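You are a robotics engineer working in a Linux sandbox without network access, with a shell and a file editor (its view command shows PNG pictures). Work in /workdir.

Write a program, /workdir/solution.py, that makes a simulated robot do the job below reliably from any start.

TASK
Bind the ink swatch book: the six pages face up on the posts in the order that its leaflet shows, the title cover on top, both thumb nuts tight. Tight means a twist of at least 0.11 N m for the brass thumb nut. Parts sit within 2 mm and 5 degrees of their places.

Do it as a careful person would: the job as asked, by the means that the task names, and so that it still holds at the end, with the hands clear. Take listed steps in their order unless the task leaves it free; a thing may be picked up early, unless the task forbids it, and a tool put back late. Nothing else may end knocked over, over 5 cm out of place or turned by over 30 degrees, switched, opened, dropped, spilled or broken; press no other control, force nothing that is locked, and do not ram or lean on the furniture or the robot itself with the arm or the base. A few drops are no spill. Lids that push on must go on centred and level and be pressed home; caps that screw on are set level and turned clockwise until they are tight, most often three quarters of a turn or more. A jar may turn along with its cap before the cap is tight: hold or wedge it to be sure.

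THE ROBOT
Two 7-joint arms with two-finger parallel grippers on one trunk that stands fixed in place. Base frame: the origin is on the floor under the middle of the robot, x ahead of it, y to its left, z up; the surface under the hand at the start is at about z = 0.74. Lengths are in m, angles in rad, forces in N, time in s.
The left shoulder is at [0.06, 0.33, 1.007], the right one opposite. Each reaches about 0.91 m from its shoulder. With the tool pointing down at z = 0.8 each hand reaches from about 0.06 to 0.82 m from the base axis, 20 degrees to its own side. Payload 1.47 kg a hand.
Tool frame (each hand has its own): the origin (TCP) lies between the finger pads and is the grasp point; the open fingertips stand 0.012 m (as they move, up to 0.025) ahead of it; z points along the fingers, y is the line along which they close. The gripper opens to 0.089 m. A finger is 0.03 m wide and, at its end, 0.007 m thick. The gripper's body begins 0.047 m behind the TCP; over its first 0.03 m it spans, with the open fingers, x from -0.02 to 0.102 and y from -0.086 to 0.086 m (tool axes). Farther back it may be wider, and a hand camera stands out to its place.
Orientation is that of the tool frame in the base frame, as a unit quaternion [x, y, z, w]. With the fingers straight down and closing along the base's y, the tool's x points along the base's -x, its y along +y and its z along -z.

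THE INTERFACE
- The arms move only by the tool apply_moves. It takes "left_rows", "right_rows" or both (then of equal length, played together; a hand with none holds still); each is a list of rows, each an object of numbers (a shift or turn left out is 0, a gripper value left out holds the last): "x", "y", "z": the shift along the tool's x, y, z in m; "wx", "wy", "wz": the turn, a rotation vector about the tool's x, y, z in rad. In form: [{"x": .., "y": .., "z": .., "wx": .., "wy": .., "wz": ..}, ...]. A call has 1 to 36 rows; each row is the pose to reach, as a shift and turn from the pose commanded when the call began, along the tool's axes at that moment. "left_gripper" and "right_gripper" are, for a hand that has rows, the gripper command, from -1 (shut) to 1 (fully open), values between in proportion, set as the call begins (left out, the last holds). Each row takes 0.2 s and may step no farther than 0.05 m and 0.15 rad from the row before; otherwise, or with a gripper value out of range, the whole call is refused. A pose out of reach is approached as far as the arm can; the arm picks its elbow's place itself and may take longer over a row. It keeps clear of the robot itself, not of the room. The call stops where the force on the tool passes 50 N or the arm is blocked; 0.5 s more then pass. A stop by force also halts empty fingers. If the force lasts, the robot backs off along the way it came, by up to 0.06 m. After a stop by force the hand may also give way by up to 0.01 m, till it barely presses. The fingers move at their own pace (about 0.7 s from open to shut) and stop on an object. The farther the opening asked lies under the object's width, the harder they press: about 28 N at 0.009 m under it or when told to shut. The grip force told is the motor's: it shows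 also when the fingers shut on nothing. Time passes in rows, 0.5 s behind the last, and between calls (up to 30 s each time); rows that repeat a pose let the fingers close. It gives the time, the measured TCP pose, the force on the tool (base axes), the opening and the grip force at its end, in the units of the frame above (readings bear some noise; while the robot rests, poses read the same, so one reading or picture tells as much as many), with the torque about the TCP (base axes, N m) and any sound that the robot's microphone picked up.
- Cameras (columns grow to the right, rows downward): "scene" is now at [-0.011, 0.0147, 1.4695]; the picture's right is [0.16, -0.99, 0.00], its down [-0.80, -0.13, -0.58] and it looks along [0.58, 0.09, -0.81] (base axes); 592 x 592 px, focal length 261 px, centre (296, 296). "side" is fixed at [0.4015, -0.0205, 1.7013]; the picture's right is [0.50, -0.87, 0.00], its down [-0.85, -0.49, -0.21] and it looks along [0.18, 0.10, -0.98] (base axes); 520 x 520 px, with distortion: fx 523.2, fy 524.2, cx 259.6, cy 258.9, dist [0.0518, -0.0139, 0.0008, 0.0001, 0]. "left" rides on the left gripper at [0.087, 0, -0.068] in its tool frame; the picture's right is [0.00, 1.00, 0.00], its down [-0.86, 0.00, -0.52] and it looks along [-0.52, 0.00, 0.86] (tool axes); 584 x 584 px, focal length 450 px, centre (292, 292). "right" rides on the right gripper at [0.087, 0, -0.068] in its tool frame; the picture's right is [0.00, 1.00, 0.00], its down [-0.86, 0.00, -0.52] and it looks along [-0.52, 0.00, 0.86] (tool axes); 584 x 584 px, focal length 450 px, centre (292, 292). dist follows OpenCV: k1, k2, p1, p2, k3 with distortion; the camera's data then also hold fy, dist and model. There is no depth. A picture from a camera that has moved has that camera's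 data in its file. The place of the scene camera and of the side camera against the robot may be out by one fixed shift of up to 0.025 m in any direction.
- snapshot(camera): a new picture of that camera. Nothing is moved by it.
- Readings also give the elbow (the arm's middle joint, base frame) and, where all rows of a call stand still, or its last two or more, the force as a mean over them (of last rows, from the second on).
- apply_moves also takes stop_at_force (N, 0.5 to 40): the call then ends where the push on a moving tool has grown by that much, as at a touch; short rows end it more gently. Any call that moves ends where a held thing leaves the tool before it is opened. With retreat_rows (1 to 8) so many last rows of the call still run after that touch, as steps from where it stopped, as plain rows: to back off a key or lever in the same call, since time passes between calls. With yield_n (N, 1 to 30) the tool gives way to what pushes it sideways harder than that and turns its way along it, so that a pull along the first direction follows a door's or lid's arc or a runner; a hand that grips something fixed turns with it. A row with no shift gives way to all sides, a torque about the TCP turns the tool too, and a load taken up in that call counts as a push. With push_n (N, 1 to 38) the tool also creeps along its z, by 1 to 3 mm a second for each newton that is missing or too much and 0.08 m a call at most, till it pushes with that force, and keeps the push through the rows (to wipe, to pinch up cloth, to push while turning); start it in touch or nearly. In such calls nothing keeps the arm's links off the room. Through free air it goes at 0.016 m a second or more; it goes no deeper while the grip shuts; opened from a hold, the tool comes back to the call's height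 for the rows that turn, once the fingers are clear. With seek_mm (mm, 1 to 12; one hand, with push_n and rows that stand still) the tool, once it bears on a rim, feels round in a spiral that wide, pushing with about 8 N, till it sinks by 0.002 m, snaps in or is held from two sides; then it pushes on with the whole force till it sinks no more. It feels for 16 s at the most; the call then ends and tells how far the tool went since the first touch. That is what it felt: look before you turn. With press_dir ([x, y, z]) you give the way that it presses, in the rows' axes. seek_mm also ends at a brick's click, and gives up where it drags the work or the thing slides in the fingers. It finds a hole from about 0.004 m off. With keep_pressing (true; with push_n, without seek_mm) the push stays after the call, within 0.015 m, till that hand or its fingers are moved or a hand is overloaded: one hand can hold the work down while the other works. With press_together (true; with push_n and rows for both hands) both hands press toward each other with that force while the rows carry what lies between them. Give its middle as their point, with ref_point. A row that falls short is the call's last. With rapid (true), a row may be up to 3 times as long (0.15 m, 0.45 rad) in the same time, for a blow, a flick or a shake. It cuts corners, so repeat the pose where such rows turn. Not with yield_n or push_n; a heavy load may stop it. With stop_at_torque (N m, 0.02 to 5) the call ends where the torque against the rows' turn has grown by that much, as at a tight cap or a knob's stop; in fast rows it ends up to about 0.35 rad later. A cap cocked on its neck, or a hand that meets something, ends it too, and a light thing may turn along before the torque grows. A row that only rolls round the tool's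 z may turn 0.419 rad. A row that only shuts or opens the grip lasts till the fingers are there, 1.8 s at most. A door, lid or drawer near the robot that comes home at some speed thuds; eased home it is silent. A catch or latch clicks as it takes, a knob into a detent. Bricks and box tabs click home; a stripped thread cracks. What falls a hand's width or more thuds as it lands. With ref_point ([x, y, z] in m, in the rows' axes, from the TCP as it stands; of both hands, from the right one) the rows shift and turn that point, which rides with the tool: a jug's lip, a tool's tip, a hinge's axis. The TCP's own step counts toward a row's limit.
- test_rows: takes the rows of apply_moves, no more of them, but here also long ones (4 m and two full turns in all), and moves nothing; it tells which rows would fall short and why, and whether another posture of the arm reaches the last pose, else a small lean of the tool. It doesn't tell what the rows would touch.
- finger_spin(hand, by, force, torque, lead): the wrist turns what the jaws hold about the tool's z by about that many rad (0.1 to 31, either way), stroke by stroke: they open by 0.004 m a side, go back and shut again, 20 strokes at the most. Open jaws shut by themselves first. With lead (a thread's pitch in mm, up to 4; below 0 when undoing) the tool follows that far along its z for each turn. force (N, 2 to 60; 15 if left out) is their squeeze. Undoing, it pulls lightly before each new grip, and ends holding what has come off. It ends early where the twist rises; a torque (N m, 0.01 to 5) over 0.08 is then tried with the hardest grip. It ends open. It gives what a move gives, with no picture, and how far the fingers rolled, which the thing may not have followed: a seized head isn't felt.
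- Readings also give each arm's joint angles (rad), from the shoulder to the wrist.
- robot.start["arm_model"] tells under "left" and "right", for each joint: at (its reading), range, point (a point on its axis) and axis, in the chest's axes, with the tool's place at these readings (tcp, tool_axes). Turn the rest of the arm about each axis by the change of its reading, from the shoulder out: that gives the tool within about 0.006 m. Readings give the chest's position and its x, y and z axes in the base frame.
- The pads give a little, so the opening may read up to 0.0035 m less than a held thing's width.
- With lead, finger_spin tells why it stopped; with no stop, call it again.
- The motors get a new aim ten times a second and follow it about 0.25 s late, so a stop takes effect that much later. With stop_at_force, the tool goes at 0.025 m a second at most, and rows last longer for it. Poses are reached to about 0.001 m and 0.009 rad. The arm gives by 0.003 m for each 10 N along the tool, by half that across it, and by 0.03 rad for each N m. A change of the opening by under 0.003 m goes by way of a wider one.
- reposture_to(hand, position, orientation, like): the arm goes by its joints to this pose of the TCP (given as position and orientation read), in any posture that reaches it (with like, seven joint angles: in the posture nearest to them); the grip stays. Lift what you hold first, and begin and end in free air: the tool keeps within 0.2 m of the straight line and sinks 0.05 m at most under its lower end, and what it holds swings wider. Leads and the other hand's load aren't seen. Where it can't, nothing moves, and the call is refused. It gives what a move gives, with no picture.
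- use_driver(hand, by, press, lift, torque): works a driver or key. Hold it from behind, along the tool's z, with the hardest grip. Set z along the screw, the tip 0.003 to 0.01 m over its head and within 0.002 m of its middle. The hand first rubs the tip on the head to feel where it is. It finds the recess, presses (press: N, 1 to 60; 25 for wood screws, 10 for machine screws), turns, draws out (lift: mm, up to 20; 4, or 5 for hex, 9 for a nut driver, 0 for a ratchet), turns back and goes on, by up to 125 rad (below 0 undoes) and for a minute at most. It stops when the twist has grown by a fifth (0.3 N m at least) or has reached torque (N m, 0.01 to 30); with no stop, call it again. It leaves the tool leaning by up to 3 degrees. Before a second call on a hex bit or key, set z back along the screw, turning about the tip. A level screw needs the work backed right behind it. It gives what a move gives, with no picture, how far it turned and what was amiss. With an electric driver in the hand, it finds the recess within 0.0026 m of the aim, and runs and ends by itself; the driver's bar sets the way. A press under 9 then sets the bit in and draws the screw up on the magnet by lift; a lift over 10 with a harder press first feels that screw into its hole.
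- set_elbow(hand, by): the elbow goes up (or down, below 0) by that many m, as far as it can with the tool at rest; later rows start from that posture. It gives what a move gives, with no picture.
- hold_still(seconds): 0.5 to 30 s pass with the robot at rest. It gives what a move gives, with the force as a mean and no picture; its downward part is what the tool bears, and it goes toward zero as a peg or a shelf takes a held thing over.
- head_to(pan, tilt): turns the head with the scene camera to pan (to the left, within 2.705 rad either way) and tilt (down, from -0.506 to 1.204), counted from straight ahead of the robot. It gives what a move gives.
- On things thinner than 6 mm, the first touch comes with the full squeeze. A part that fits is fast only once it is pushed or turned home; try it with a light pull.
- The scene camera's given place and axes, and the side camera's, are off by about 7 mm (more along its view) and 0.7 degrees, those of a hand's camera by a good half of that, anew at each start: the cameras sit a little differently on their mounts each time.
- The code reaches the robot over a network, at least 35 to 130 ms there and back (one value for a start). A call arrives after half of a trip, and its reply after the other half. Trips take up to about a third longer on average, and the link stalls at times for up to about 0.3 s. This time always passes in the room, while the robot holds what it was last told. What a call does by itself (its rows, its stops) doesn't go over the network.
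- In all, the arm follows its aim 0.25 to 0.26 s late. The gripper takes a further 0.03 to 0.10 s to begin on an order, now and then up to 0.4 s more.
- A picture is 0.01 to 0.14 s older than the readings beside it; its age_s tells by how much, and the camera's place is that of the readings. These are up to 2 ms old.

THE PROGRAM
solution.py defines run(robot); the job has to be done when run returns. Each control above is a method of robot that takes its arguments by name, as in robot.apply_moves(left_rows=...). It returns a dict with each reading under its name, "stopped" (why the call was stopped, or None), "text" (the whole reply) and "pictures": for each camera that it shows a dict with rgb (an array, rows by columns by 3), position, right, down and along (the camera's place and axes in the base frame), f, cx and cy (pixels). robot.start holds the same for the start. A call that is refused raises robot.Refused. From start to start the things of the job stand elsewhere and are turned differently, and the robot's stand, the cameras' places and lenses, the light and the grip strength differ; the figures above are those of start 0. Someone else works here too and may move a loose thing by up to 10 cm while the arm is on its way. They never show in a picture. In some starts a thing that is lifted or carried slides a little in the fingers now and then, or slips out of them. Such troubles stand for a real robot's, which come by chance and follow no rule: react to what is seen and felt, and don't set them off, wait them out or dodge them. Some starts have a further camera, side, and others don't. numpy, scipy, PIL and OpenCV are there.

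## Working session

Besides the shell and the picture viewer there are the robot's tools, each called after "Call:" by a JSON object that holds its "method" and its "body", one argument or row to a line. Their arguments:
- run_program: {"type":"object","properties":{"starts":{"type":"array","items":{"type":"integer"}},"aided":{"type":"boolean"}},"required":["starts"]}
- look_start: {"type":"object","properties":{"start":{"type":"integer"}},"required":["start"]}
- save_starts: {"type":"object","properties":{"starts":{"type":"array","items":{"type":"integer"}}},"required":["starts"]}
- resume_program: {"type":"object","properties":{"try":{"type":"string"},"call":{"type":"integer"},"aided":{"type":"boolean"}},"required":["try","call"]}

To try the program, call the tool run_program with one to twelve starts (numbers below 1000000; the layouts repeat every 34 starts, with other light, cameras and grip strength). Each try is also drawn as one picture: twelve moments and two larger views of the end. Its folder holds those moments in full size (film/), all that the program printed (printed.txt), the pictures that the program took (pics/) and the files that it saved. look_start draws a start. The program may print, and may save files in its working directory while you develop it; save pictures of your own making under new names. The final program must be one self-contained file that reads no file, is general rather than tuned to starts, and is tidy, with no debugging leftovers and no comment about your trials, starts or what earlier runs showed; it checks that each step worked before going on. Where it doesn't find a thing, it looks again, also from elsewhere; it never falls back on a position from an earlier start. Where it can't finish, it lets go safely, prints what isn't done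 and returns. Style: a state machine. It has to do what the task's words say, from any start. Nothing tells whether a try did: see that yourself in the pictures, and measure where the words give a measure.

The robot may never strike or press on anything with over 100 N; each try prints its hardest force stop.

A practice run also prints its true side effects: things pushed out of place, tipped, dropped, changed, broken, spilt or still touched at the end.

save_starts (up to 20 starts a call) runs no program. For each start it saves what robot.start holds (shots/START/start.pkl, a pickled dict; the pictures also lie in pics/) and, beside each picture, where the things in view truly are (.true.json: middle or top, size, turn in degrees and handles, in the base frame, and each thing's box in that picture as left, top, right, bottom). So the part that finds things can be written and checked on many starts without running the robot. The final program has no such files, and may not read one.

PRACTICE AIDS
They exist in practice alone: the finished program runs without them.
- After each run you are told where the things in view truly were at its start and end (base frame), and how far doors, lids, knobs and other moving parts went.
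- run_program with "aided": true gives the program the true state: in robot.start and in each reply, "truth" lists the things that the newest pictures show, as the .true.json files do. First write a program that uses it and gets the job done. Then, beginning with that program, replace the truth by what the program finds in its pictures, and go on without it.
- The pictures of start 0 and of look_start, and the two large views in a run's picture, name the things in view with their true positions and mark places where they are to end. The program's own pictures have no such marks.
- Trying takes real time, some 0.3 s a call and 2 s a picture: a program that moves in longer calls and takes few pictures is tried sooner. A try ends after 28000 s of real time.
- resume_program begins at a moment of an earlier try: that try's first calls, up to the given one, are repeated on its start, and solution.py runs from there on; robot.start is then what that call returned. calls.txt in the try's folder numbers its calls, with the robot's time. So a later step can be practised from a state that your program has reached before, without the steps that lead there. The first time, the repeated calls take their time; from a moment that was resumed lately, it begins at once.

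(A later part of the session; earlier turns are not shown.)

```bash
cd /workdir && cat src/f_plan.py
```

```text
# ---------------------------------------------------------------- the scene
ELBOW_ROOM = BOARD_SIZE[0] / 2 + 0.11      # how far to the side of the board's middle a wrist or an elbow may go


class Scene:
    """Where everything is, as far as it is known."""

    def __init__(self):
        self.cover = None
        self.board = None
        self.leaflet_foot = 0.0
        self.risers = {}                   # by the name of the sheet that was laid out on each
        self.sheets = {}                   # the loose ones, by name
        self.bound = []                    # the names of those on the posts
        self.nuts = []                     # the loose ones
        self.on_post = [None, None]        # the nut that sits on each post

    def set_board(self, cover):
        """Place the board by the back cover in its nest."""
        self.cover = cover
        self.board = level(cover.pose.place([0, BOARD_OFFSET, -COVER_SIZE[2]]), cover.pose.yaw)

    def put_riser_under(self, sheet):
        self.risers[sheet.name] = level([*sheet.pose.p[:2], self.board.p[2] + RISER_SIZE[2]], sheet.pose.yaw)

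    def threaded(self, sheet):
        """Whether the posts are in both holes of a sheet, if only with their tips."""
        off = sheet.pose.place(HOLES) - [self.post(0), self.post(1)]
        return np.linalg.norm(off[:, :2], axis=1).max() < HOLE_RADIUS and off[:, 2].max() < 0.004

    def nuts_near(self, place, radius):
        return [nut for nut in self.nuts if np.linalg.norm((nut.pose.p - place)[:2]) < radius]

    def post_under(self, nut):
        """The index of the post that a nut sits on, or None."""
        return next((index for index in (0, 1) if np.linalg.norm((nut.pose.p - self.post(index))[:2]) < 0.006
                     and (self.on_post[index] or slope(nut.axis) < 12 * DEG)), None)

    @property
    def stack(self):
        return sum(sheet_size(name)[2] for name in self.bound)

    @property
    def post_top(self):
        return self.cover.pose.p[2] + POST_HEIGHT

    def post(self, index):
        return self.cover.pose.place(HOLES[index] + UP * POST_HEIGHT)

    def seat(self, name):
        """Where this sheet belongs if it is the next one on the stack."""
        return self.cover.pose.raised(self.stack + sheet_size(name)[2])

    def leaflet(self, lean):
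        """A plane through the leaflet's foot, leaning back by that much: x to the right, y up along it."""
        return self.board @ Pose([0, self.leaflet_foot, -BOARD_SIZE[2]], turn([math.pi / 2 - lean, 0, 0]))

    def solids(self):
        """Everything that stands on the table: its owner, the middle of its top, its length and its width."""
        yield "board", self.board, BOARD_SIZE
        yield "leaflet", self.leaflet(LEAFLET_LEAN - 5 * DEG) @ Pose([0, 0.17, 0]), (1.0, 0.34)
        yield "nest", self.cover.pose, np.add(COVER_SIZE, 2 * NEST_WALL)
        yield "stack", self.cover.pose.raised(self.stack), sheet_size(self.bound[-1]) if self.bound else COVER_SIZE
        for riser in self.risers.values():
            yield "riser", riser, RISER_SIZE
        for sheet in self.sheets.values():
            yield sheet.name, sheet.pose, sheet.size
        for index, nut in enumerate(self.on_post):
            yield index, level(self.post(index)), (2 * POST_RADIUS + 0.004,) * 2
            if nut:
                yield index, level(nut.pose.p + UP * NUT_DISC / 2), (2 * NUT_RADIUS,) * 2
        for nut in self.nuts:
            yield nut, level(nut.pose.p + UP * NUT_RADIUS), (2.2 * NUT_RADIUS,) * 2

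    def heights(self, points, without=None):
        """How far each point is above what lies under it."""
        heights = points[..., 2] - self.board.p[2] + BOARD_SIZE[2]
        for owner, top, size in self.solids():
            if owner != without:
                local = top.local(points)
                over = (np.abs(local[..., 0]) < size[0] / 2 + 0.001) & (np.abs(local[..., 1]) < size[1] / 2 + 0.001)
                heights = np.where(over, np.minimum(heights, local[..., 2]), heights)
        return heights

    def room(self, pose, openings, without=None):
        """How far a hand could sink from this pose before it meets something; its body keeps a margin."""
        fingers = np.vstack([finger_points(opening) for opening in openings])
        heights = self.heights(pose.place(np.vstack([fingers, BODY_POINTS])), without)
        return min(heights[:len(fingers)].min(), heights[len(fingers):].min() - 0.006)

    def aside(self, point):
        """How far a point is to the side of the board's middle."""
        return abs(self.board.local(point)[0])

    def effort(self, hand, pose):
        """How hard it is for the arm to take this pose: infinite if it can't, or if it would stick out past the work."""
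        arm = hand.kinematics
        wrist = pose.p - arm.wrist_back * pose.R[:, 2]
        joints = arm.solve(pose) if self.aside(wrist) < ELBOW_ROOM else None
        if joints is None:
            return math.inf
        lean_back = max(0.0, -joints[1])
        if self.aside(arm.elbow(joints)) + 0.2 * lean_back > max(self.aside(arm.shoulder), ELBOW_ROOM):
            return math.inf
        if min(np.linalg.norm((point - hand.other.parking.p)[:2]) for point in (pose.p, wrist)) < 0.22:
            return math.inf
        return arm.strain(joints) + 2 * lean_back

    def free_spots(self, radius):
        """Level places with nothing else within the radius."""
        spots = self.board.place(grid(np.arange(-0.3, 0.301, 0.03), np.arange(-0.26, 0.1, 0.02), [0]))
        around = np.vstack([np.zeros(3), *(radius * part * ring(16) for part in (0.35, 0.7, 1))])
        heights = self.heights(spots[:, None] + around)
        flat = np.ptp(heights, axis=1) < 0.0005
        return spots[flat] - np.outer(heights[flat, 0], UP)


# ---------------------------------------------------------------- choosing grasps
GRIP_DEPTH = 0.0065                        # how far the fingertips reach below a sheet where there is room
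FINGER_GAP = 0.0012                        # the least room left under the fingertips
SPIN_DEPTH = 0.0048                        # how far they reach below the middle of a nut that they turn
STROKE = 2.1                               # how far they turn it with one grip
TRAVEL_GAP = 0.012
JOINT_SAG = 0.05                           # how far the hand may sink during a move by the joints
NUT_OPENING = 2 * NUT_RADIUS + 0.010
Grasp = collections.namedtuple("Grasp", "hand pose width opening touch then")
Push = collections.namedtuple("Push", "hand pose shift touch")


def cheapest(options, assess):
    """Of (cost, ...) options the result with the least cost in all; assess gives an option's further cost and result."""
    best, result = math.inf, None
    for cost, *option in sorted(options, key=lambda option: option[0]):
        if cost >= best:
            break
        further, outcome = assess(*option)
        if cost + further < best:
            best, result = cost + further, outcome
    return result


def times_tried(pose, tried):
    return sum(np.linalg.norm(pose.p - other.p) < 0.012 for other in tried)


def pad_middle(pitch, height, opening):
    """The middle of the line in which a level plane, this high over the finger's lowest point, cuts its pad."""
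    tip, x = tip_reach(opening), np.linspace(-FINGER_WIDTH / 2, FINGER_WIDTH / 2, 31)
    z = tip + (FINGER_WIDTH / 2 * abs(math.sin(pitch)) - x * math.sin(pitch) - height) / math.cos(pitch)
    return np.array([x[z <= tip].mean(), 0, z[z <= tip].mean()])


def threading_pose(scene, hand, name, grip, width):
    """The tool pose in which to let go of a sheet held as grip (its pose in the tool frame), and its cost."""
    best = math.inf, None
    for lean in (0, -4, 4, -8, 8):
        hinge = Pose(HOLES.mean(axis=0))
        pose = scene.seat(name) @ hinge @ Pose(np.zeros(3), turn([lean * DEG, 0, 0])) @ hinge.inverse() @ grip.inverse()
        lift = max(0.0008 + 0.045 * abs(math.sin(lean * DEG)), FINGER_GAP - scene.room(pose, (width, width + 0.012)))
        if POST_HEIGHT - scene.stack - lift > 0.003:
            cost = scene.effort(hand, pose.raised(lift)) + 0.25 * abs(lean)
            best = min(best, (cost, pose.raised(lift)), key=lambda item: item[0])
        if best[0] < 1:
            break
    return best


def plan_sheet_grasp(scene, sheet, hands, failed, daring, near=None):
    """A grasp across the sheet from which it can go onto the posts, or else at least be moved (then is None).

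    Where there is no room under the sheet's edges, the fingers touch the ground before they close.
    Only a daring grasp does so askew or at a sloping sheet, or takes a sheet by its very end.
    """
    pose = sheet.pose if sheet.pose.tilt > 2.5 * DEG else level(sheet.pose.p, sheet.pose.yaw)
    sag = abs(pose.R[2, 1])
    steep = sag > (0.34 if daring else 0.17)
    unrolled = swing(pose.R[:, 1], unit(np.cross(UP, pose.R[:, 0]))) @ pose.R
    frames = [pose] + [Pose(pose.p - UP * sag * sheet.size[1] / 2, unrolled)] * int(sag > 0.04 and not steep)
    skews = (0, -8, 8) + (-16, 16, -22, 22) * int(not steep)
    shifts = (0, -0.012, 0.012, -0.024, 0.024, -0.034, 0.034) + (-0.043, 0.043) * daring

    def assess(hand, frame, side, pitch, skew, shift, play):
        R = downward(side + skew, pitch)
        if near and np.linalg.norm(turn_vector(near.R.T @ frame.R @ R)) > 0.1:
            return math.inf, None
        width = sheet.size[1] * (frame.R[:, 1] @ pose.R[:, 1])
        opening = width / math.cos(skew) + FINGER_WIDTH * abs(math.tan(skew)) + 2 * play
        middle = pad_middle(pitch, GRIP_DEPTH + sheet.size[2] / 2, width)
        tool = frame @ Pose(np.array([shift, 0, -sheet.size[2] / 2]) - R @ middle, R)
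        room = scene.room(tool, (width, opening), sheet.name)
        depth = GRIP_DEPTH + min(0, room - FINGER_GAP)
        touch = depth < 0.0008
        if depth < (0.0015 if steep or (abs(skew) > 10 * DEG and not daring) else -0.002):
            return math.inf, None
        if touch and scene.room(tool, (opening,), sheet.name) - room > tip_reach(width) - tip_reach(opening) + 0.0015:
            return math.inf, None
        tool = tool.raised(-room if touch else GRIP_DEPTH - depth)
        off_middle = abs(pose.local(tool.place(pad_middle(pitch, max(depth, 0) + sheet.size[2] / 2, width)))[0])
        if off_middle > max(shifts) + 0.002:
            return math.inf, None
        cost = scene.effort(hand, tool) + 1 - depth / GRIP_DEPTH + touch * (0.7 + 3 * abs(pitch))
        if cost == math.inf:
            return cost, None
        cost += 14 * max(0.0, off_middle - abs(shift)) + times_tried(tool, failed)
        further, then = max((threading_pose(scene, hand, sheet.name, tool.inverse() @ pose @ level([0, 0, 0], squared), width)
                             for squared in {0.0, skew}), key=lambda item: item[0])
        return cost + min(further, 4), Grasp(hand, tool, width, opening, touch, then)

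    options = [(0.012 * abs(pitch) * (1 + (pitch > 0)) + 0.1 * abs(skew) + 14 * abs(shift) + 0.3 * (play < 0.005),
                hand, frame, side, pitch * DEG, skew * DEG, shift, play)
               for hand, frame, side, pitch, skew, shift, play in itertools.product(
                   hands, frames, (0, math.pi), (0, -10, -20, -30, -40, 10, 20), skews, shifts, (0.006, 0.003))]
    return cheapest(options, assess)


def push_costs(scene, sheet, shifts, flat):
    """For shifts along a line, by which the sheet would come to lie as flat so shifted: how bad each one is.

    What counts are steps up on the way, and bumps at the end under the sheet and where the fingers could grasp it.
    A leaning sheet goes only a short way uphill, or it would tip over.
    """
    x, y = np.array(sheet.size[:2]) / 2 - 0.002

    def patch(pose, x, y, along=0.0):
        return pose.place(grid(along + np.linspace(-x, x, 25), np.linspace(-y, y, 14), [-sheet.size[2]]))

    def ground(points):
        return points[:, 2] - scene.heights(shifts[:, None] + points, sheet.name)

    way, lengths = unit(shifts[0]), np.linalg.norm(shifts, axis=1)
    underside = patch(sheet.pose, x, y)
    leading = underside[underside @ way > (underside @ way).max() - 0.008]
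    uphill = sheet.pose.R[:, 2] @ way < -0.15
    ahead = np.maximum(ground(leading), leading[:, 2] if uphill else 0.0)
    steps = (ahead - np.minimum.accumulate(ahead)).max(axis=1) + uphill * np.where(lengths > 0.02, 1.0, 0.003)
    floor = ground(patch(flat, 0.012, 0.003)).min(axis=1)
    beside = np.min([ground(patch(flat, 0.6 * FINGER_WIDTH, y + 0.02, along)).max(axis=1) + 0.1 * abs(along)
                     for along in (0, -0.024, 0.024)], axis=0)
    under = ground(patch(flat, x, y)).max(axis=1)
    bumps = maximum_filter1d(np.maximum(beside, under) - floor, 4, mode="constant", cval=1.0)
    return 300 * np.maximum.accumulate(steps) + 150 * bumps + 3 * (under > scene.post_top - 0.001) + 5 * lengths


def plan_push(scene, sheet, hands, earlier):
    """How the back of the shut fingers can push a sheet by an edge to a better place; None if they can't."""
    def assess(hand, R, point, way, length):
        height, overhang = scene.heights(point, sheet.name), -(R[:, 2] @ way)
        behind = 0.004 + 0.005 * (height > 0.011) + height * overhang
        front = [pad_middle(math.asin(-R[2, 0]), 0.002, 0)[0], FINGER_THICKNESS * np.sign(R[:, 1] @ way), tip_reach(0)]
        tool, shift = Pose(point - way * behind - R @ front, R), way * (behind + length)
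        rooms = [scene.room(tool.shifted(way * gone), (0.0,), sheet.name) for gone in np.arange(0, behind + length + 0.004, 0.004)]
        touch = min(rooms) < sheet.size[2] + 0.003
        if touch and (min(rooms) < sheet.size[2] - 0.0015 or rooms[0] > min(rooms) + 0.001):
            return math.inf, None
        tool = tool.raised(FINGER_GAP * (not touch) - min(rooms))
        cost = max(scene.effort(hand, tool), scene.effort(hand, tool.shifted(shift)))
        return cost + times_tried(tool, [push.pose for push in earlier]), Push(hand, tool, shift, touch)

    options, lengths = [], np.arange(0.001, 0.115, 0.003)
    for axis, sign in itertools.product((0, 1), (1, -1)):
        half, along = sheet.size[axis] / 2, sheet.pose.R[:, 1 - axis]
        edge = sheet.pose.p + sign * half * sheet.pose.R[:, axis]
        way = unit(np.cross(UP, along))
        way *= np.sign(way @ (sheet.pose.p - edge))
        costs = push_costs(scene, sheet, np.outer(lengths, way), level(edge + half * way, sheet.pose.yaw))
        costs += 2 * sum(unit(push.shift) @ way > 0.9 for push in earlier)
        for k, (rank, hand), side, pitch, roll, aside in itertools.product(
                np.argsort(costs)[:3], enumerate(hands), (90, 270), (0, -10, -20), (0, 15, 30), (0, -0.01, 0.01)):
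            R = turn(np.cross(UP, way) * roll * DEG) @ downward(math.atan2(way[1], way[0]) + side * DEG, pitch * DEG)
            cost = costs[k] + 0.1 * rank + 0.04 * abs(pitch) + 0.02 * abs(roll - max(0, sheet.pose.tilt / DEG - 25)) + 30 * abs(aside)
            options.append((cost, hand, R, edge + aside * along, way, lengths[k]))
    return cheapest(options, assess)


def nut_height(tilt):
    """How high the middle of a nut's disc is when it touches a level surface at this tilt."""
    down, out = math.cos(tilt), math.sin(tilt)
    return max(NUT_FOOT * down + NUT_SOLIDS[1][0] * out, NUT_DISC / 2 * abs(down) + NUT_RADIUS * out)


def upright_pitch(axis):
    """The tool's pitch at which this axis, given in the tool frame, points up."""
    return math.atan2(-axis[0], -axis[2])


def nut_on_post_pose(scene, hand, index, grip, room=FINGER_GAP):
    """The tool pose that has a nut held as grip upright on a post's tip, and its cost."""
    pitch = upright_pitch(grip.R[:, 2])
    best = math.inf, None
    for yaw in np.arange(0, 360, 15) * DEG:
        R = downward(yaw, pitch)
        R = swing(R @ grip.R[:, 2], UP) @ R
        pose = Pose(scene.post(index) + UP * NUT_FOOT - R @ grip.p, R)
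        if scene.room(pose.raised(-NUT_SLIDE), (2 * NUT_RADIUS, NUT_OPENING), index) > room:
            cost = scene.effort(hand, pose) + 0.08 * np.linalg.norm(turn_vector(hand.pose.R.T @ R))
            best = min(best, (cost, pose), key=lambda item: item[0])
    return best


def nut_rest_pose(scene, hand, grip, pitch):
    """The tool pose of that pitch that sets a nut held as grip down on a free spot, and its cost."""
    def assess(spot, R):
        pose = Pose(spot + UP * nut_height(slope(R @ grip.R[:, 2])) - R @ grip.p, R)
        lack = 0.0005 - scene.room(pose, (2 * NUT_RADIUS, NUT_OPENING))
        if lack > 0.002:
            return math.inf, None
        pose = pose.raised(max(lack, 0))
        cost = scene.effort(hand, pose)
        return cost, (cost, pose)

    easy = hand.kinematics.shoulder[:2] * [1, 0.5] + [0.46, 0]
    spots = sorted(scene.free_spots(0.04), key=lambda spot: np.linalg.norm(spot[:2] - easy))[:60:5]
    options = [(2 * np.linalg.norm(spot[:2] - easy), spot, downward(yaw * DEG, pitch))
               for spot in spots for yaw in range(0, 360, 30)]
    return cheapest(options, assess) or (math.inf, None)


def plan_nut_grasp(scene, nut, hands, index, failed):
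    """A grasp on the rim. If the nut can't go onto the post from it, then is the pitch at which to set it down:
    near enough to upright to settle so, or else on its rim."""
    tilt = slope(nut.axis)
    axis = UP if tilt < 9 * DEG else -UP if tilt > 171 * DEG else nut.axis
    yaws = np.arange(0, 360, 15) * DEG if abs(axis[2]) == 1 else math.atan2(axis[1], axis[0]) + np.array([0, math.pi])
    tip = tip_reach(2 * NUT_RADIUS)
    rests, posts = {}, {}

    def outcomes(held, x, depth):
        """The ways to go on with the nut's axis as held, by their costs: None for the post, or a pitch."""
        upright = upright_pitch(held)

        def hang(pitch):
            return FINGER_WIDTH / 2 * abs(math.sin(pitch)) - x * math.sin(pitch) + depth * math.cos(pitch)
        if -50 * DEG < upright < 22 * DEG and hang(upright) < NUT_FOOT + 0.003:
            yield 0.5 * abs(upright), None
        for pitch in np.arange(-70, 31, 5) * DEG:
            left = slope(downward(0, pitch) @ held)
            if hang(pitch) < nut_height(left) - 0.0005:
                if left < 27 * DEG:
                    yield 2 + 0.5 * abs(pitch) + 2 * left, pitch
                elif tilt > 115 * DEG and 55 * DEG < left < 106 * DEG:
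                    yield 2 + 0.5 * abs(pitch) + 3 * max(0, left - math.pi / 2), pitch

    def assess(hand, R, point, then):
        tool = Pose(nut.pose.p - R @ point, R)
        if scene.room(tool, (2 * NUT_RADIUS, NUT_OPENING), nut) < 0.0009:
            return math.inf, None
        cost = scene.effort(hand, tool) + 0.05 * np.linalg.norm(turn_vector(hand.pose.R.T @ R))
        if cost == math.inf:
            return cost, None
        cost += 0.5 * sum(np.linalg.norm(turn_vector(other.R.T @ R)) < 0.4 for other in failed)
        grip = Pose(point, R.T @ upright_along(axis))
        key = hand, round(math.atan2(grip.R[0, 2], grip.R[2, 2]), 2) if then is None else then
        if then is None and key not in posts:
            posts[key] = nut_on_post_pose(scene, hand, index, grip)[0]
        if then is not None and key not in rests:
            rests[key] = nut_rest_pose(scene, hand, grip, then)[0]
        return cost + (posts if then is None else rests)[key], Grasp(hand, tool, 2 * NUT_RADIUS, NUT_OPENING, False, then)

    options, ways = [], {}
    for yaw, pitch in itertools.product(yaws, np.arange(-70, 31, 5) * DEG):
        R = downward(yaw, pitch)
        held = R.T @ axis
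        key = round(math.atan2(held[0], held[2]), 2)
        if key not in ways:
            ways[key] = []
            for x, depth in itertools.product((0, -4, 4, -7, 7, -10, 10, -12, 12, -13), (1.5, 2, 3, 4, 5, 6, 8)):
                point = np.array([x / 1000, 0, tip - depth / 1000])
                line = point + np.outer(np.linspace(-0.005, 0.005, 11), held)
                inset = np.minimum(FINGER_WIDTH / 2 - np.abs(line[:, 0]), tip - line[:, 2])
                hold = np.clip(inset / 0.002 + 0.5, 0, 1).mean()
                onward = sorted(outcomes(held, x / 1000, depth / 1000), key=lambda way: way[0])
                ways[key] += [(cost + 3 * (1 - hold) + 0.01 * abs(x) + 0.08 * max(0, abs(x) - 8) + 0.1 * max(0, 4 - depth), point, then)
                              for cost, then in onward[:2] if hold > 0.6]
        options += [(cost + 0.5 * abs(pitch), hand, R, point, then) for cost, point, then in ways[key] for hand in hands]
    return cheapest(options, assess)


def plan_nut_rescue(scene, nut, hands, failed):
    """Any grasp, on the rim or across the faces, by which a nut that is hemmed in can be taken to a free spot."""
    flat = abs(nut.axis[2]) > math.cos(25 * DEG)
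    azimuth = math.degrees(math.atan2(nut.axis[1], nut.axis[0]))
    holds = [(yaw, 2 * NUT_RADIUS, nut.pose.p) for yaw in (range(0, 360, 15) if flat else (azimuth, azimuth + 180))]
    if abs(nut.axis[2]) < 0.5:
        holds += [(azimuth + side, NUT_FOOT + NUT_DISC / 2, nut.pose.place(UP * (NUT_DISC / 2 - NUT_FOOT) / 2)) for side in (90, 270)]

    def assess(hand, tool, width, opening, pitch):
        if scene.room(tool, (width, opening), nut) < 0.0009:
            return math.inf, None
        cost = scene.effort(hand, tool) + sum(gap(tool, other) < 0.03 for other in failed)
        return cost, Grasp(hand, tool, width, opening, False, pitch)

    options = []
    for (yaw, width, middle), pitch, x, depth, play in itertools.product(
            holds, (0, -15, -30), (0, -6, 6, -10, 10, -12, 12), (5, 3, 1.5, 0)[:3 + flat], (0.005, 0.003)):
        R = downward(yaw * DEG, pitch * DEG)
        tool = Pose(middle - R @ [x / 1000, 0, tip_reach(width) - depth / 1000], R)
        cost = 0.02 * abs(pitch) + 0.08 * abs(x) + 0.2 * (5 - depth) + 0.3 * (play < 0.005)
        options += [(cost, hand, tool, width, width + 2 * play, pitch * DEG) for hand in hands]
    return cheapest(options, assess)


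def round_nut(middle, R, angle=0.0):
    """The tool pose with these axes, swung about the vertical by the angle, that has the fingers round an upright nut."""
    depth = SPIN_DEPTH - FINGER_WIDTH / 2 * abs(R[2, 0])
    R = turn(UP * angle) @ R
    return Pose(middle - R[:, 2] * (tip_reach(2 * NUT_RADIUS) - depth), R)


def plan_turning(scene, hands, middle):
    """A hand and its axes in the middle of a stroke that turns a nut: upright if an arm gets there so. Else None."""
    def assess(hand, lean):
        R = downward(hand.kinematics.azimuth(Pose(middle, downward(0))) + math.pi, -lean)
        return max(scene.effort(hand, round_nut(middle, R, angle)) for angle in (-STROKE / 2, 0, STROKE / 2)), (hand, R)

    return cheapest([(0.5 * rank + (lean > 0) + 0.05 * lean, hand, lean * DEG)
                     for (rank, hand), lean in itertools.product(enumerate(hands), (0, 6, 9, 12, 15))], assess)


def sheet_rest_pose(scene, hand, name, grip, width):
    """The tool pose in which to lay a sheet held as grip on an empty riser, or else on a free spot; None if there is none."""
    size = sheet_size(name)
    underside = grid(np.linspace(-0.55, 0.55, 9) * size[0], np.linspace(-0.55, 0.55, 5) * size[1], [-size[2]])

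    def assess(place):
        pose = place @ grip.inverse()
        if scene.heights(place.place(underside)).min() < -0.001:
            return math.inf, None
        lift = max(0.001, FINGER_GAP - scene.room(pose, (width, width + 0.012)))
        return scene.effort(hand, pose.raised(lift)) + 100 * lift, pose.raised(lift)

    places = [(0, riser) for riser in scene.risers.values()] + [(1, level(spot, scene.board.yaw)) for spot in scene.free_spots(0.065)[::3]]
    return cheapest([(cost + 2 * np.linalg.norm(place.p - scene.cover.pose.p), place @ level(UP * size[2], yaw))
                     for cost, place in places for yaw in (0, math.pi)], assess)


def viewpoint(scene, hands, target, distance, yaw, pitch):
    """A hand and a tool pose, near this yaw and pitch, whose camera looks at the target; None if there is none."""
    def assess(hand, pose):
        if scene.room(pose, (MAX_OPENING, hand.opening)) < 0.012:
            return math.inf, None
        return scene.effort(hand, pose), (hand, pose)

    return cheapest([(0.6 * rank + 0.02 * abs(more_yaw) + 0.03 * abs(more_pitch) + 0.03 * abs(roll), hand,
                      aim(target, distance, downward(yaw + more_yaw * DEG, pitch + more_pitch * DEG, roll * DEG)))
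                     for (rank, hand), more_yaw, more_pitch, roll in itertools.product(
                         enumerate(hands), (0, 20, -20, 40, -40), (0, -15, 15, -30), (0, 15, -15, 30, -30))], assess)


def travel_height(scene, hand, goal, points):
    """The height of the TCP at which these points of the tool frame pass over everything on the way to a goal."""
    hang = max(-(points @ pose.R[2]).min() for pose in [hand.pose] + hand.between(hand.pose, goal, 1.0))
    return scene.post_top + NUT_FOOT * any(scene.on_post) + TRAVEL_GAP + hang


def at_least_at(pose, height):
    return pose.raised(max(0.0, height - pose.p[2]))


def route(scene, hand, goal, points):
    """Corners of a way to the goal on which these points of the tool frame pass over everything."""
    start = hand.pose
    if np.linalg.norm(goal.p[:2] - start.p[:2]) < 0.008 and np.linalg.norm(turn_vector(start.R.T @ goal.R)) < 0.1:
        return [goal]
    height, best = travel_height(scene, hand, goal, points), (-math.inf, None)
    for back, higher in itertools.product((0, 0.05, 0.1, 0.15), (0, 0.04)):
        corners = [at_least_at(pose, height + higher) for pose in (start, goal)]
        if back:
            corners[1:1] = [corner.shifted(-back * scene.board.R[:, 1]) for corner in corners]
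        poses = [pose for a, b in zip(corners, corners[1:]) for pose in hand.between(a, b, 0.03)]
        room = min(scene.heights(pose.place(points)).min() for pose in poses)
        best = max(best, (room, corners), key=lambda item: item[0])
        if room > 0.8 * TRAVEL_GAP:
            break
    corners = best[1] + [goal]
    return [b for a, b in zip([start] + corners, corners) if gap(a, b) > 0.002] or [goal]


def elbow_may_stray(scene, hand, goal):
    """On a straight move the elbow strays as the hand leans and spins. Whether it may go far, or out past the work."""
    arm, start, joints = hand.kinematics, hand.pose, hand.read("joint angles")
    before, after = arm.solve(start), arm.solve(goal)
    if after is None:
        return False
    astray = 0.0 if before is None else max(0.0, scene.aside(hand.read("elbow")) - scene.aside(arm.elbow(before)))
    lean, spin = slope(start.R.T @ goal.R[:, 2]), abs(after[6] - joints[6])
    farthest = scene.aside(arm.elbow(after)) + astray + 0.17 * lean + 0.03 * spin
    return lean + spin > 0.3 and (lean > 45 * DEG or abs(joints[2]) > 1.2 or farthest > ELBOW_ROOM + 0.02)


def route_by_joints(scene, hand, goal, points):
    """Poses over the hand and over the goal between which a move by the joints passes over everything, or None."""
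    arm, height = hand.kinematics, travel_height(scene, hand, goal, points)
    for rises in itertools.product(JOINT_SAG * np.array([1, 2, 3, 0]), repeat=2):
        first, last = (at_least_at(pose, height + rise) for pose, rise in zip((hand.pose, goal), rises))
        end = arm.solve(last)
        if end is not None and (rises[0] == 0 or arm.solve(first) is not None):
            way = np.linspace([first.p[2] - hand.pose.p[2], *hand.read("joint angles")], [0.0, *end], 24)
            if all(scene.heights(arm.forward(joints)[0].raised(rise).place(points)).min() > 2 * TRAVEL_GAP for rise, *joints in way):
                return first, last
    return None
```

```bash
cd /workdir && cat src/g_work.py; cat dev/z_dev.py
```

```text
# ---------------------------------------------------------------- getting about and looking
OVERVIEW_SPOTS = ((0.6, 0.2), (0.6, -0.2), (0.6, 0.0), (0.72, 0.3), (0.72, -0.3), (0.5, 0.3), (0.5, -0.3), (0.5, 0.0))
CALIBRATION_VIEWS = ((90, 0, 0), (90, -28, 2), (180, -15, 1), (270, 0, 2), (270, -28, 0))       # yaw, pitch, which page
NO_LOAD = np.zeros((0, 3))


def overview_pose(x, y):
    """The tool pose for a picture of this spot from high above, with the wrist well ahead of the shoulder."""
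    return aim(np.array([x, y, TABLE_GUESS]), 0.47, downward(math.pi, np.interp(x, [0.5, 0.6, 0.72], [-8, -18, -33]) * DEG))


class Worker:
    """Takes the hands about over the table and keeps the scene up to date from their pictures."""

    def __init__(self, robot):
        self.rig = Rig(robot)
        self.scene = Scene()
        self.hand = self.rig.hands[0]

    @property
    def hands(self):
        return [self.hand, self.hand.other]

    def go(self, goal, opening=None, load=NO_LOAD):
        """Take the working hand to a pose, with a load given as points in the tool frame."""
        scene, hand = self.scene, self.hand
        openings = (hand.opening, hand.opening if opening is None else opening)
        points = np.vstack([finger_points(round(each, 3)) for each in openings] + [BODY_POINTS, load])
        ends = scene.cover and elbow_may_stray(scene, hand, goal) and route_by_joints(scene, hand, goal, points)
        if ends:
            if gap(hand.pose, ends[0]) > 0.002:
                hand.travel(ends[0])
            if not hand.reposture(ends[1]):
                hand.reposture(ends[1], legs=3)
        corners = route(scene, hand, goal, points) if scene.cover else [goal]
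        if opening is not None and len(corners) > 1 and hand.pose.p[2] < corners[0].p[2] - 0.01:
            hand.travel(corners.pop(0))
        hand.travel(*corners, opening=opening)

    def park(self, hand):
        if gap(hand.pose, hand.parking) > 0.02:
            self.hand = hand
            self.go(hand.parking)

    def use(self, hand):
        """Make this hand the working one, with the other out of its way."""
        self.park(hand.other)
        self.hand = hand

    def look_at(self, target, distance, yaw, pitch=0.0, hands=None):
        """A picture of a place, from about that yaw and pitch of the tool; None if no hand gets there."""
        found = viewpoint(self.scene, hands or self.hands, target, distance, yaw, pitch)
        if found is None:
            return None
        self.use(found[0])
        self.go(found[1], MAX_OPENING)
        return self.hand.look()

    def looks_at(self, target, distance, angles, hands=None):
        """Pictures of a place, taken one by one as they are asked for; angles are yaws and pitches in degrees."""
        for yaw, pitch in angles:
            view = self.look_at(target, distance, yaw * DEG, pitch * DEG, hands)
            if view:
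                yield view

    def overviews(self, near=None):
        """Pictures from high over the table, taken one by one as they are asked for."""
        for x, y in sorted(OVERVIEW_SPOTS, key=lambda spot: 0 if near is None else np.linalg.norm(near[:2] - spot) + abs(spot[0] - 0.6)):
            hand, pose = min(self.hands, key=lambda hand: abs(hand.parking.p[1] - y)), overview_pose(x, y)
            if gap(hand.pose, pose) < 0.01:
                yield hand.look()
            elif self.scene.cover is None or self.scene.effort(hand, pose) < math.inf:
                self.use(hand)
                self.go(pose, MAX_OPENING)
                yield hand.look()

    def sheets_in(self, view, lost=None):
        """The loose sheets in a picture. One that is lost is also sought leaning on the posts."""
        scene = self.scene
        z = (scene.board.p[2] if scene.cover else TABLE_GUESS + BOARD_SIZE[2]) + RISER_SIZE[2]
        middle = view.on_level(view.centre, z)
        sheets = list(find_sheets(view, [level(middle)], 1.6 * np.linalg.norm(middle - view.camera.p)).values())
        if lost:
            slopes = [scene.cover.pose @ Pose(UP * 0.6 * POST_HEIGHT, turn(35 * DEG * axis)) for axis in ring(8)]
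            sheets += find_sheets(view, slopes, 0.2, [lost]).values()
        return {sheet.name: sheet for sheet in sorted(sheets, key=lambda sheet: sheet.support)
                if sheet.name not in scene.bound and abs(sheet.pose.p[2] - z) < 0.045}

    def note_nuts(self, view, apart=0.02):
        """Add to the scene what looks like a loose nut in a picture from above, if it is so far apart from the known ones."""
        scene = self.scene
        for spot in brass_spots(view, scene.board.p[2] + NUT_DISC / 2):
            x, y, _ = scene.board.local(spot)
            posts = view.on_level(view.pixels([scene.post(0), scene.post(1)]), spot[2])
            new = np.linalg.norm(posts - spot, axis=1).min() > 0.02 and not scene.nuts_near(spot, apart)
            if new and y < scene.leaflet_foot and abs(x) < BOARD_SIZE[0] / 2 + 0.2:
                scene.nuts.append(Nut(Pose(spot)))

    def calibrate(self):
        """Fit the working hand's camera mount to pictures of the pages nearest to it. Returns them, or None."""
        hand = self.hand
        pages = sorted((sheet for sheet in self.scene.sheets.values() if sheet.name != TITLE),
                       key=lambda sheet: -sheet.pose.p[1] * hand.side)[:3]
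        pages.sort(key=lambda sheet: sheet.pose.p[1])
        views = [view for yaw, pitch, k in CALIBRATION_VIEWS
                 for view in self.looks_at(pages[k % len(pages)].pose.p, 0.22, [(yaw, pitch)], [hand])]
        sheets, matches = {}, []
        for view in reversed(views):
            for name, seen in self.sheets_in(view).items():
                sheet = sheets.setdefault(name, Sheet(name, seen.pose))
                if gap(seen.pose, sheet.pose) < 0.025:
                    matches.append(Match(seen, view, 2))
                    matches[-1].part = sheet
        if len({match.view for match in matches}) < 4:
            return None
        before, parts = hand.mount_error, list(sheets.values())
        adjust(parts, matches, (40, 20, 10, 5, 3, 2, 1), hand)
        for part in parts:
            if part.pose.tilt < 3 * DEG:
                part.anchor, part.slack = level(part.pose.p, part.pose.yaw), np.array(ON_A_LEVEL)
        for reach in (3, 2, 2):
            matches = [Match(match.part, match.view, reach) for match in matches]
            adjust(parts, matches, (reach, 0.5 * reach, 0.3 * reach), hand)
        if np.median([part.support for part in parts]) < 0.8 or gap(hand.mount_error, Pose(np.zeros(3))) > 0.02:
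            hand.mount_error = before
            return None
        return sheets

    def measure_cover(self, guess, slack, stack=0.0):
        """The back cover and its posts as close pictures of the working hand show them near a guessed pose, or None."""
        views, away = [], 180 + 90 * self.hand.side
        for view in self.looks_at(guess.raised(stack).p, 0.19, [(away, 0), (180, -5), (-away, 0), (away, -25)], [self.hand]):
            views.append(view)
            if len(views) > 1:
                first = None if stack else find_cover(views[0], guess, 0.2) or find_cover(view, guess, 0.2)
                cover = refit_cover(first.pose if first else guess, views, slack, stack, [nut is None for nut in self.scene.on_post])
                if cover.support > 0.65:
                    return cover
        return None

    def measure_loose_nut(self, near):
        """The nut near a place, with its pose settled on what it lies on where it is flat; None if there is none."""
        views, nut = [], None
        for view in self.looks_at(near, 0.17, [(60, 0), (180, 0), (300, 0), (120, -25), (240, -25)]):
            spots = brass_spots(view, near[2])
            if not views and not any(np.linalg.norm(spot - near) < 0.03 for spot in spots):
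                return None
            views.append(view)
            nut = measure_nut(views, near) if len(views) > 2 else None
            if nut:
                break
        if nut and abs(nut.axis[2]) > math.cos(9 * DEG):
            up = UP * np.sign(nut.axis[2])
            excess = self.scene.heights(nut.pose.p) - nut_height(slope(up))
            nut.pose = Pose(nut.pose.p - UP * excess * (abs(excess) < 0.0015), upright_along(up))
        return nut

    def nut_on_post(self, index, views):
        """The nut that these pictures show on a post, at whatever height, or None."""
        tip = self.scene.post(index)
        lowest = self.scene.stack - POST_HEIGHT + NUT_FOOT
        nut = best_nut([Pose(tip + UP * z) for z in np.arange(lowest, NUT_FOOT + 0.001, 0.002)], views,
                       (0.0006, 0.0006, 0.02, 0.01, 0.01, 0.01), Pose(tip))
        return nut if nut.support > 0.45 else None


# ================= development logging (not part of the final program)
import time as _time, traceback as _tb, json as _json, pickle as _pickle
_LOG = open("log.txt", "a", buffering=1)
_S = dict(n=0, truth=[], b=None, t0=_time.time())
np.set_printoptions(precision=1, suppress=True, linewidth=200)
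def _log(*a): print(*a, file=_LOG)
def _d(P):
    if P is None: return 'None'
    y = math.atan2(-P.R[0, 1], P.R[1, 1])
    return f"{P.p*1e3} y{y/DEG:.0f} p{-math.asin(np.clip(P.R[2,0],-1,1))/DEG:.0f} r{math.asin(np.clip(P.R[2,1],-1,1))/DEG:.0f}"
def _t(P): return f"{P.p*1e3} yaw{P.yaw/DEG:.1f} tilt{P.tilt/DEG:.1f}"
def _truth(key):
    return ' '.join(f"T{np.array(t['centre'])*1e3} yaw{t.get('yaw')} tilt{t.get('tilt')}" for t in _S['truth'] if key in t['name'])
_act = Rig.act
def _act2(self, control, **k):
    r = _act(self, control, **k); _S['n'] += 1
    h = k.get('hand') or ('left' if 'left_rows' in k else 'right' if 'right_rows' in k else _S.get('h', 'left')); _S['h'] = h
    H = self.hands[HANDS.index(h)]
    extra = {a: b for a, b in k.items() if not a.endswith('rows') and a not in ('hand', 'position', 'orientation', 'like')}
    _log(f"    c{_S['n']} t{r['time']:.0f} {control[:6]} {h[0]} n{len(k.get(h+'_rows',[]))} {_d(H.pose)} o{H.opening*1e3:.1f} g{H.read('grip_force'):.0f} F{np.array(H.read('ft_force'))} el{np.array(H.read('elbow'))*100} q{np.array(H.read('joint angles'))[[0,1,2,6]]}",
         ' '.join(f"{a[-7:]}={np.round(b,2)}" for a, b in extra.items()), 'STOP ' + r['stopped'][:150] if r['stopped'] else '')
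    if control in ('finger_spin', 'hold_still') or 'seek_mm' in k or 'stop_at_torque' in k:
        _log('      >>', ' | '.join(l for l in r['text'].split('\n') if not l.startswith(('left_', 'right_', 'time', 'chest', 'head'))), H.read('wrist_torque'))
    for l in r['text'].split('\n'):
        if 'leant' in l or ('hardest press' in l and l != _S.get('press')):
            _log('      LEAN', l); _S['press'] = l if 'hardest' in l else _S.get('press')
        if 'sound' in l or 'heard' in l: _log('      SOUND', l)
    return r
Rig.act = _act2
_rep = Hand.reposture
def _rep2(self, goal, legs=1):
    r = _rep(self, goal, legs)
    if not r: _log('      REFUSED reposture', legs, _d(goal))
    return r
Hand.reposture = _rep2
_rbj = route_by_joints
def route_by_joints(scene, hand, goal, points):
    r = _rbj(scene, hand, goal, points)
    if not r: _log('      NOJOINTROUTE', _d(hand.pose), '->', _d(goal))
    return r
_vi = View.__init__
def _vi2(self, picture, hand):
    _vi(self, picture, hand); _S['pic'] = _S.get('pic', 0) + 1; self.k = _S['pic']
    cv2.imwrite(f"v{self.k:03d}.png", np.asarray(picture['rgb'])[..., ::-1])
    meta = {a: b for a, b in picture.items() if a != 'rgb'}
    _pickle.dump(dict(meta=meta, hand=hand.name, opening=hand.opening, mp=hand.mount_error.p, mR=hand.mount_error.R, fe=hand.frame_error, truth=_S['truth']), open(f"v{self.k:03d}.pkl", 'wb'))
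View.__init__ = _vi2
_look = Hand.look
def _look2(self):
    v = _look(self); _S['n'] += 1
    _log(f"    c{_S['n']} LOOK v{v.k} {self.name[0]} {_d(v.tool)}")
    return v
Hand.look = _look2
def _wrap(name, show):
    f = globals()[name]
    def g(*a, **k):
        t = _time.time(); r = f(*a, **k)
        if _S.get('depth', 0) == 0 or name not in ('refit_sheet', 'best_nut'): _log(f"      {name} {_time.time()-t:.1f}s:", show(r, *a) if r is not None else None)
        return r
    globals()[name] = g
def _deep(name):
    f = globals()[name]
    def g(*a, **k):
        _S['depth'] = 1
        try: return f(*a, **k)
        finally: _S['depth'] = 0
    globals()[name] = g
_deep('find_sheets'); _deep('measure_nut')
_wrap('refit_sheet', lambda r, *a: f"{r.name} {_t(r.pose)} s{r.support:.2f}/{r.seen:.2f} {_truth(r.name)}")
_wrap('find_sheets', lambda r, *a: '; '.join(f"{n} {_t(s.pose)} s{s.support:.2f}" for n, s in r.items()))
_wrap('find_cover', lambda r, *a: f"{_t(r.pose)} s{r.support:.2f}")
_wrap('read_leaflet', lambda r, *a: r)
_wrap('leaflet_foot', lambda r, *a: r)
_wrap('brass_spots', lambda r, *a: [p[:2] * 1e3 for p in r[:6]])
for _n in ('best_nut', 'measure_nut'): _wrap(_n, lambda r, *a: f"{r.pose.p*1e3} tilt{r.pose.tilt/DEG:.1f} az{math.atan2(r.axis[1],r.axis[0])/DEG:.0f} s{r.support:.2f}/{r.seen:.2f} {_truth('nut')}")
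for _n in ('plan_sheet_grasp', 'plan_nut_grasp', 'plan_nut_rescue'): _wrap(_n, lambda r, *a: f"{r.hand.name} {_d(r.pose)} open{r.opening*1e3:.0f} touch{r.touch} then {_d(r.then) if isinstance(r.then,Pose) else r.then and round(r.then/DEG)}")
def _method(name, show):
    f = getattr(Binder, name)
    def g(self, *a, **k):
        r = f(self, *a, **k); _log(f"      {name}:", show(self, r) if r is not None else None); return r
    setattr(Binder, name, g)
_method('calibrate', lambda b, r: f"mount {b.hand.mount_error.p*1e3} {turn_vector(b.hand.mount_error.R)/DEG} " + '; '.join(f"{n} {_t(s.pose)} s{s.support:.2f}" for n, s in r.items()))
_method('measure_cover', lambda b, r: f"{_t(r.pose)} s{r.support:.2f} {_truth('post')}")
_method('see_held_sheet', lambda b, r: f"grip {b.grip.p*1e3}")
_method('see_held_nut', lambda b, r: f"grip {b.grip.p*1e3} axis {b.grip.R[:,2]*100}")
_step = Binder.step
def _step2(self, state):
    _log(f"{state.name} {self.job} t{self.rig.reading['time']:.0f} c{_S['n']} real{_time.time()-_S['t0']:.0f}" + (f" !! {self.trouble}" if state.name in ('RECOVER', 'GIVE_UP') else ''))
    sc = self.scene
    if state.name == 'RECOVER' and isinstance(self.trouble, Exception) and not isinstance(self.trouble, Trouble): _log('  BUG Error ' + ''.join(_tb.format_exception(self.trouble))[-900:])
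    _pickle.dump(dict(cover=sc.cover and (sc.cover.pose.p, sc.cover.pose.R), foot=sc.leaflet_foot, risers=[(r.p, r.R) for r in sc.risers.values()], sheets={n: (s.pose.p, s.pose.R) for n, s in sc.sheets.items()},
                      bound=sc.bound, nuts=[(n.pose.p, n.pose.R) for n in sc.nuts], on_post=[n and (n.pose.p, n.pose.R) for n in sc.on_post], job=self.job, state=state.name,
                      hands={h.name: (h.mount_error.p, h.mount_error.R, h.frame_error, h.offset) for h in self.rig.hands}, hand=self.hand.name, order=self.order, tight=self.tight, seated=self.seated,
                      grip=self.grip and (self.grip.p, self.grip.R), width=self.width), open(f"s{_S['n']:03d}.pkl", 'wb'))
    return _step(self, state)
Binder.step = _step2
class _Robot:
    def __init__(s, r): s._r = r
    def __getattr__(s, n):
        f = getattr(s._r, n)
        if n != 'snapshot': return f
        def g(**k):
            r = f(**k); _S['truth'] = r.get('truth') or []; return r
        return g
def run(robot):
    b = Binder(_Robot(robot))
    try: b.run()
    except Exception: _log(_tb.format_exc()); print('CRASH', _tb.format_exc()[-300:])
    _log(f"END t{b.rig.reading['time']:.0f} real{_time.time()-_S['t0']:.0f}")
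_wrap('plan_push', lambda r, *a: f"{r[0].name} {_d(r[1])} shift {r[2]*1e3} touch{r[3]}")
```

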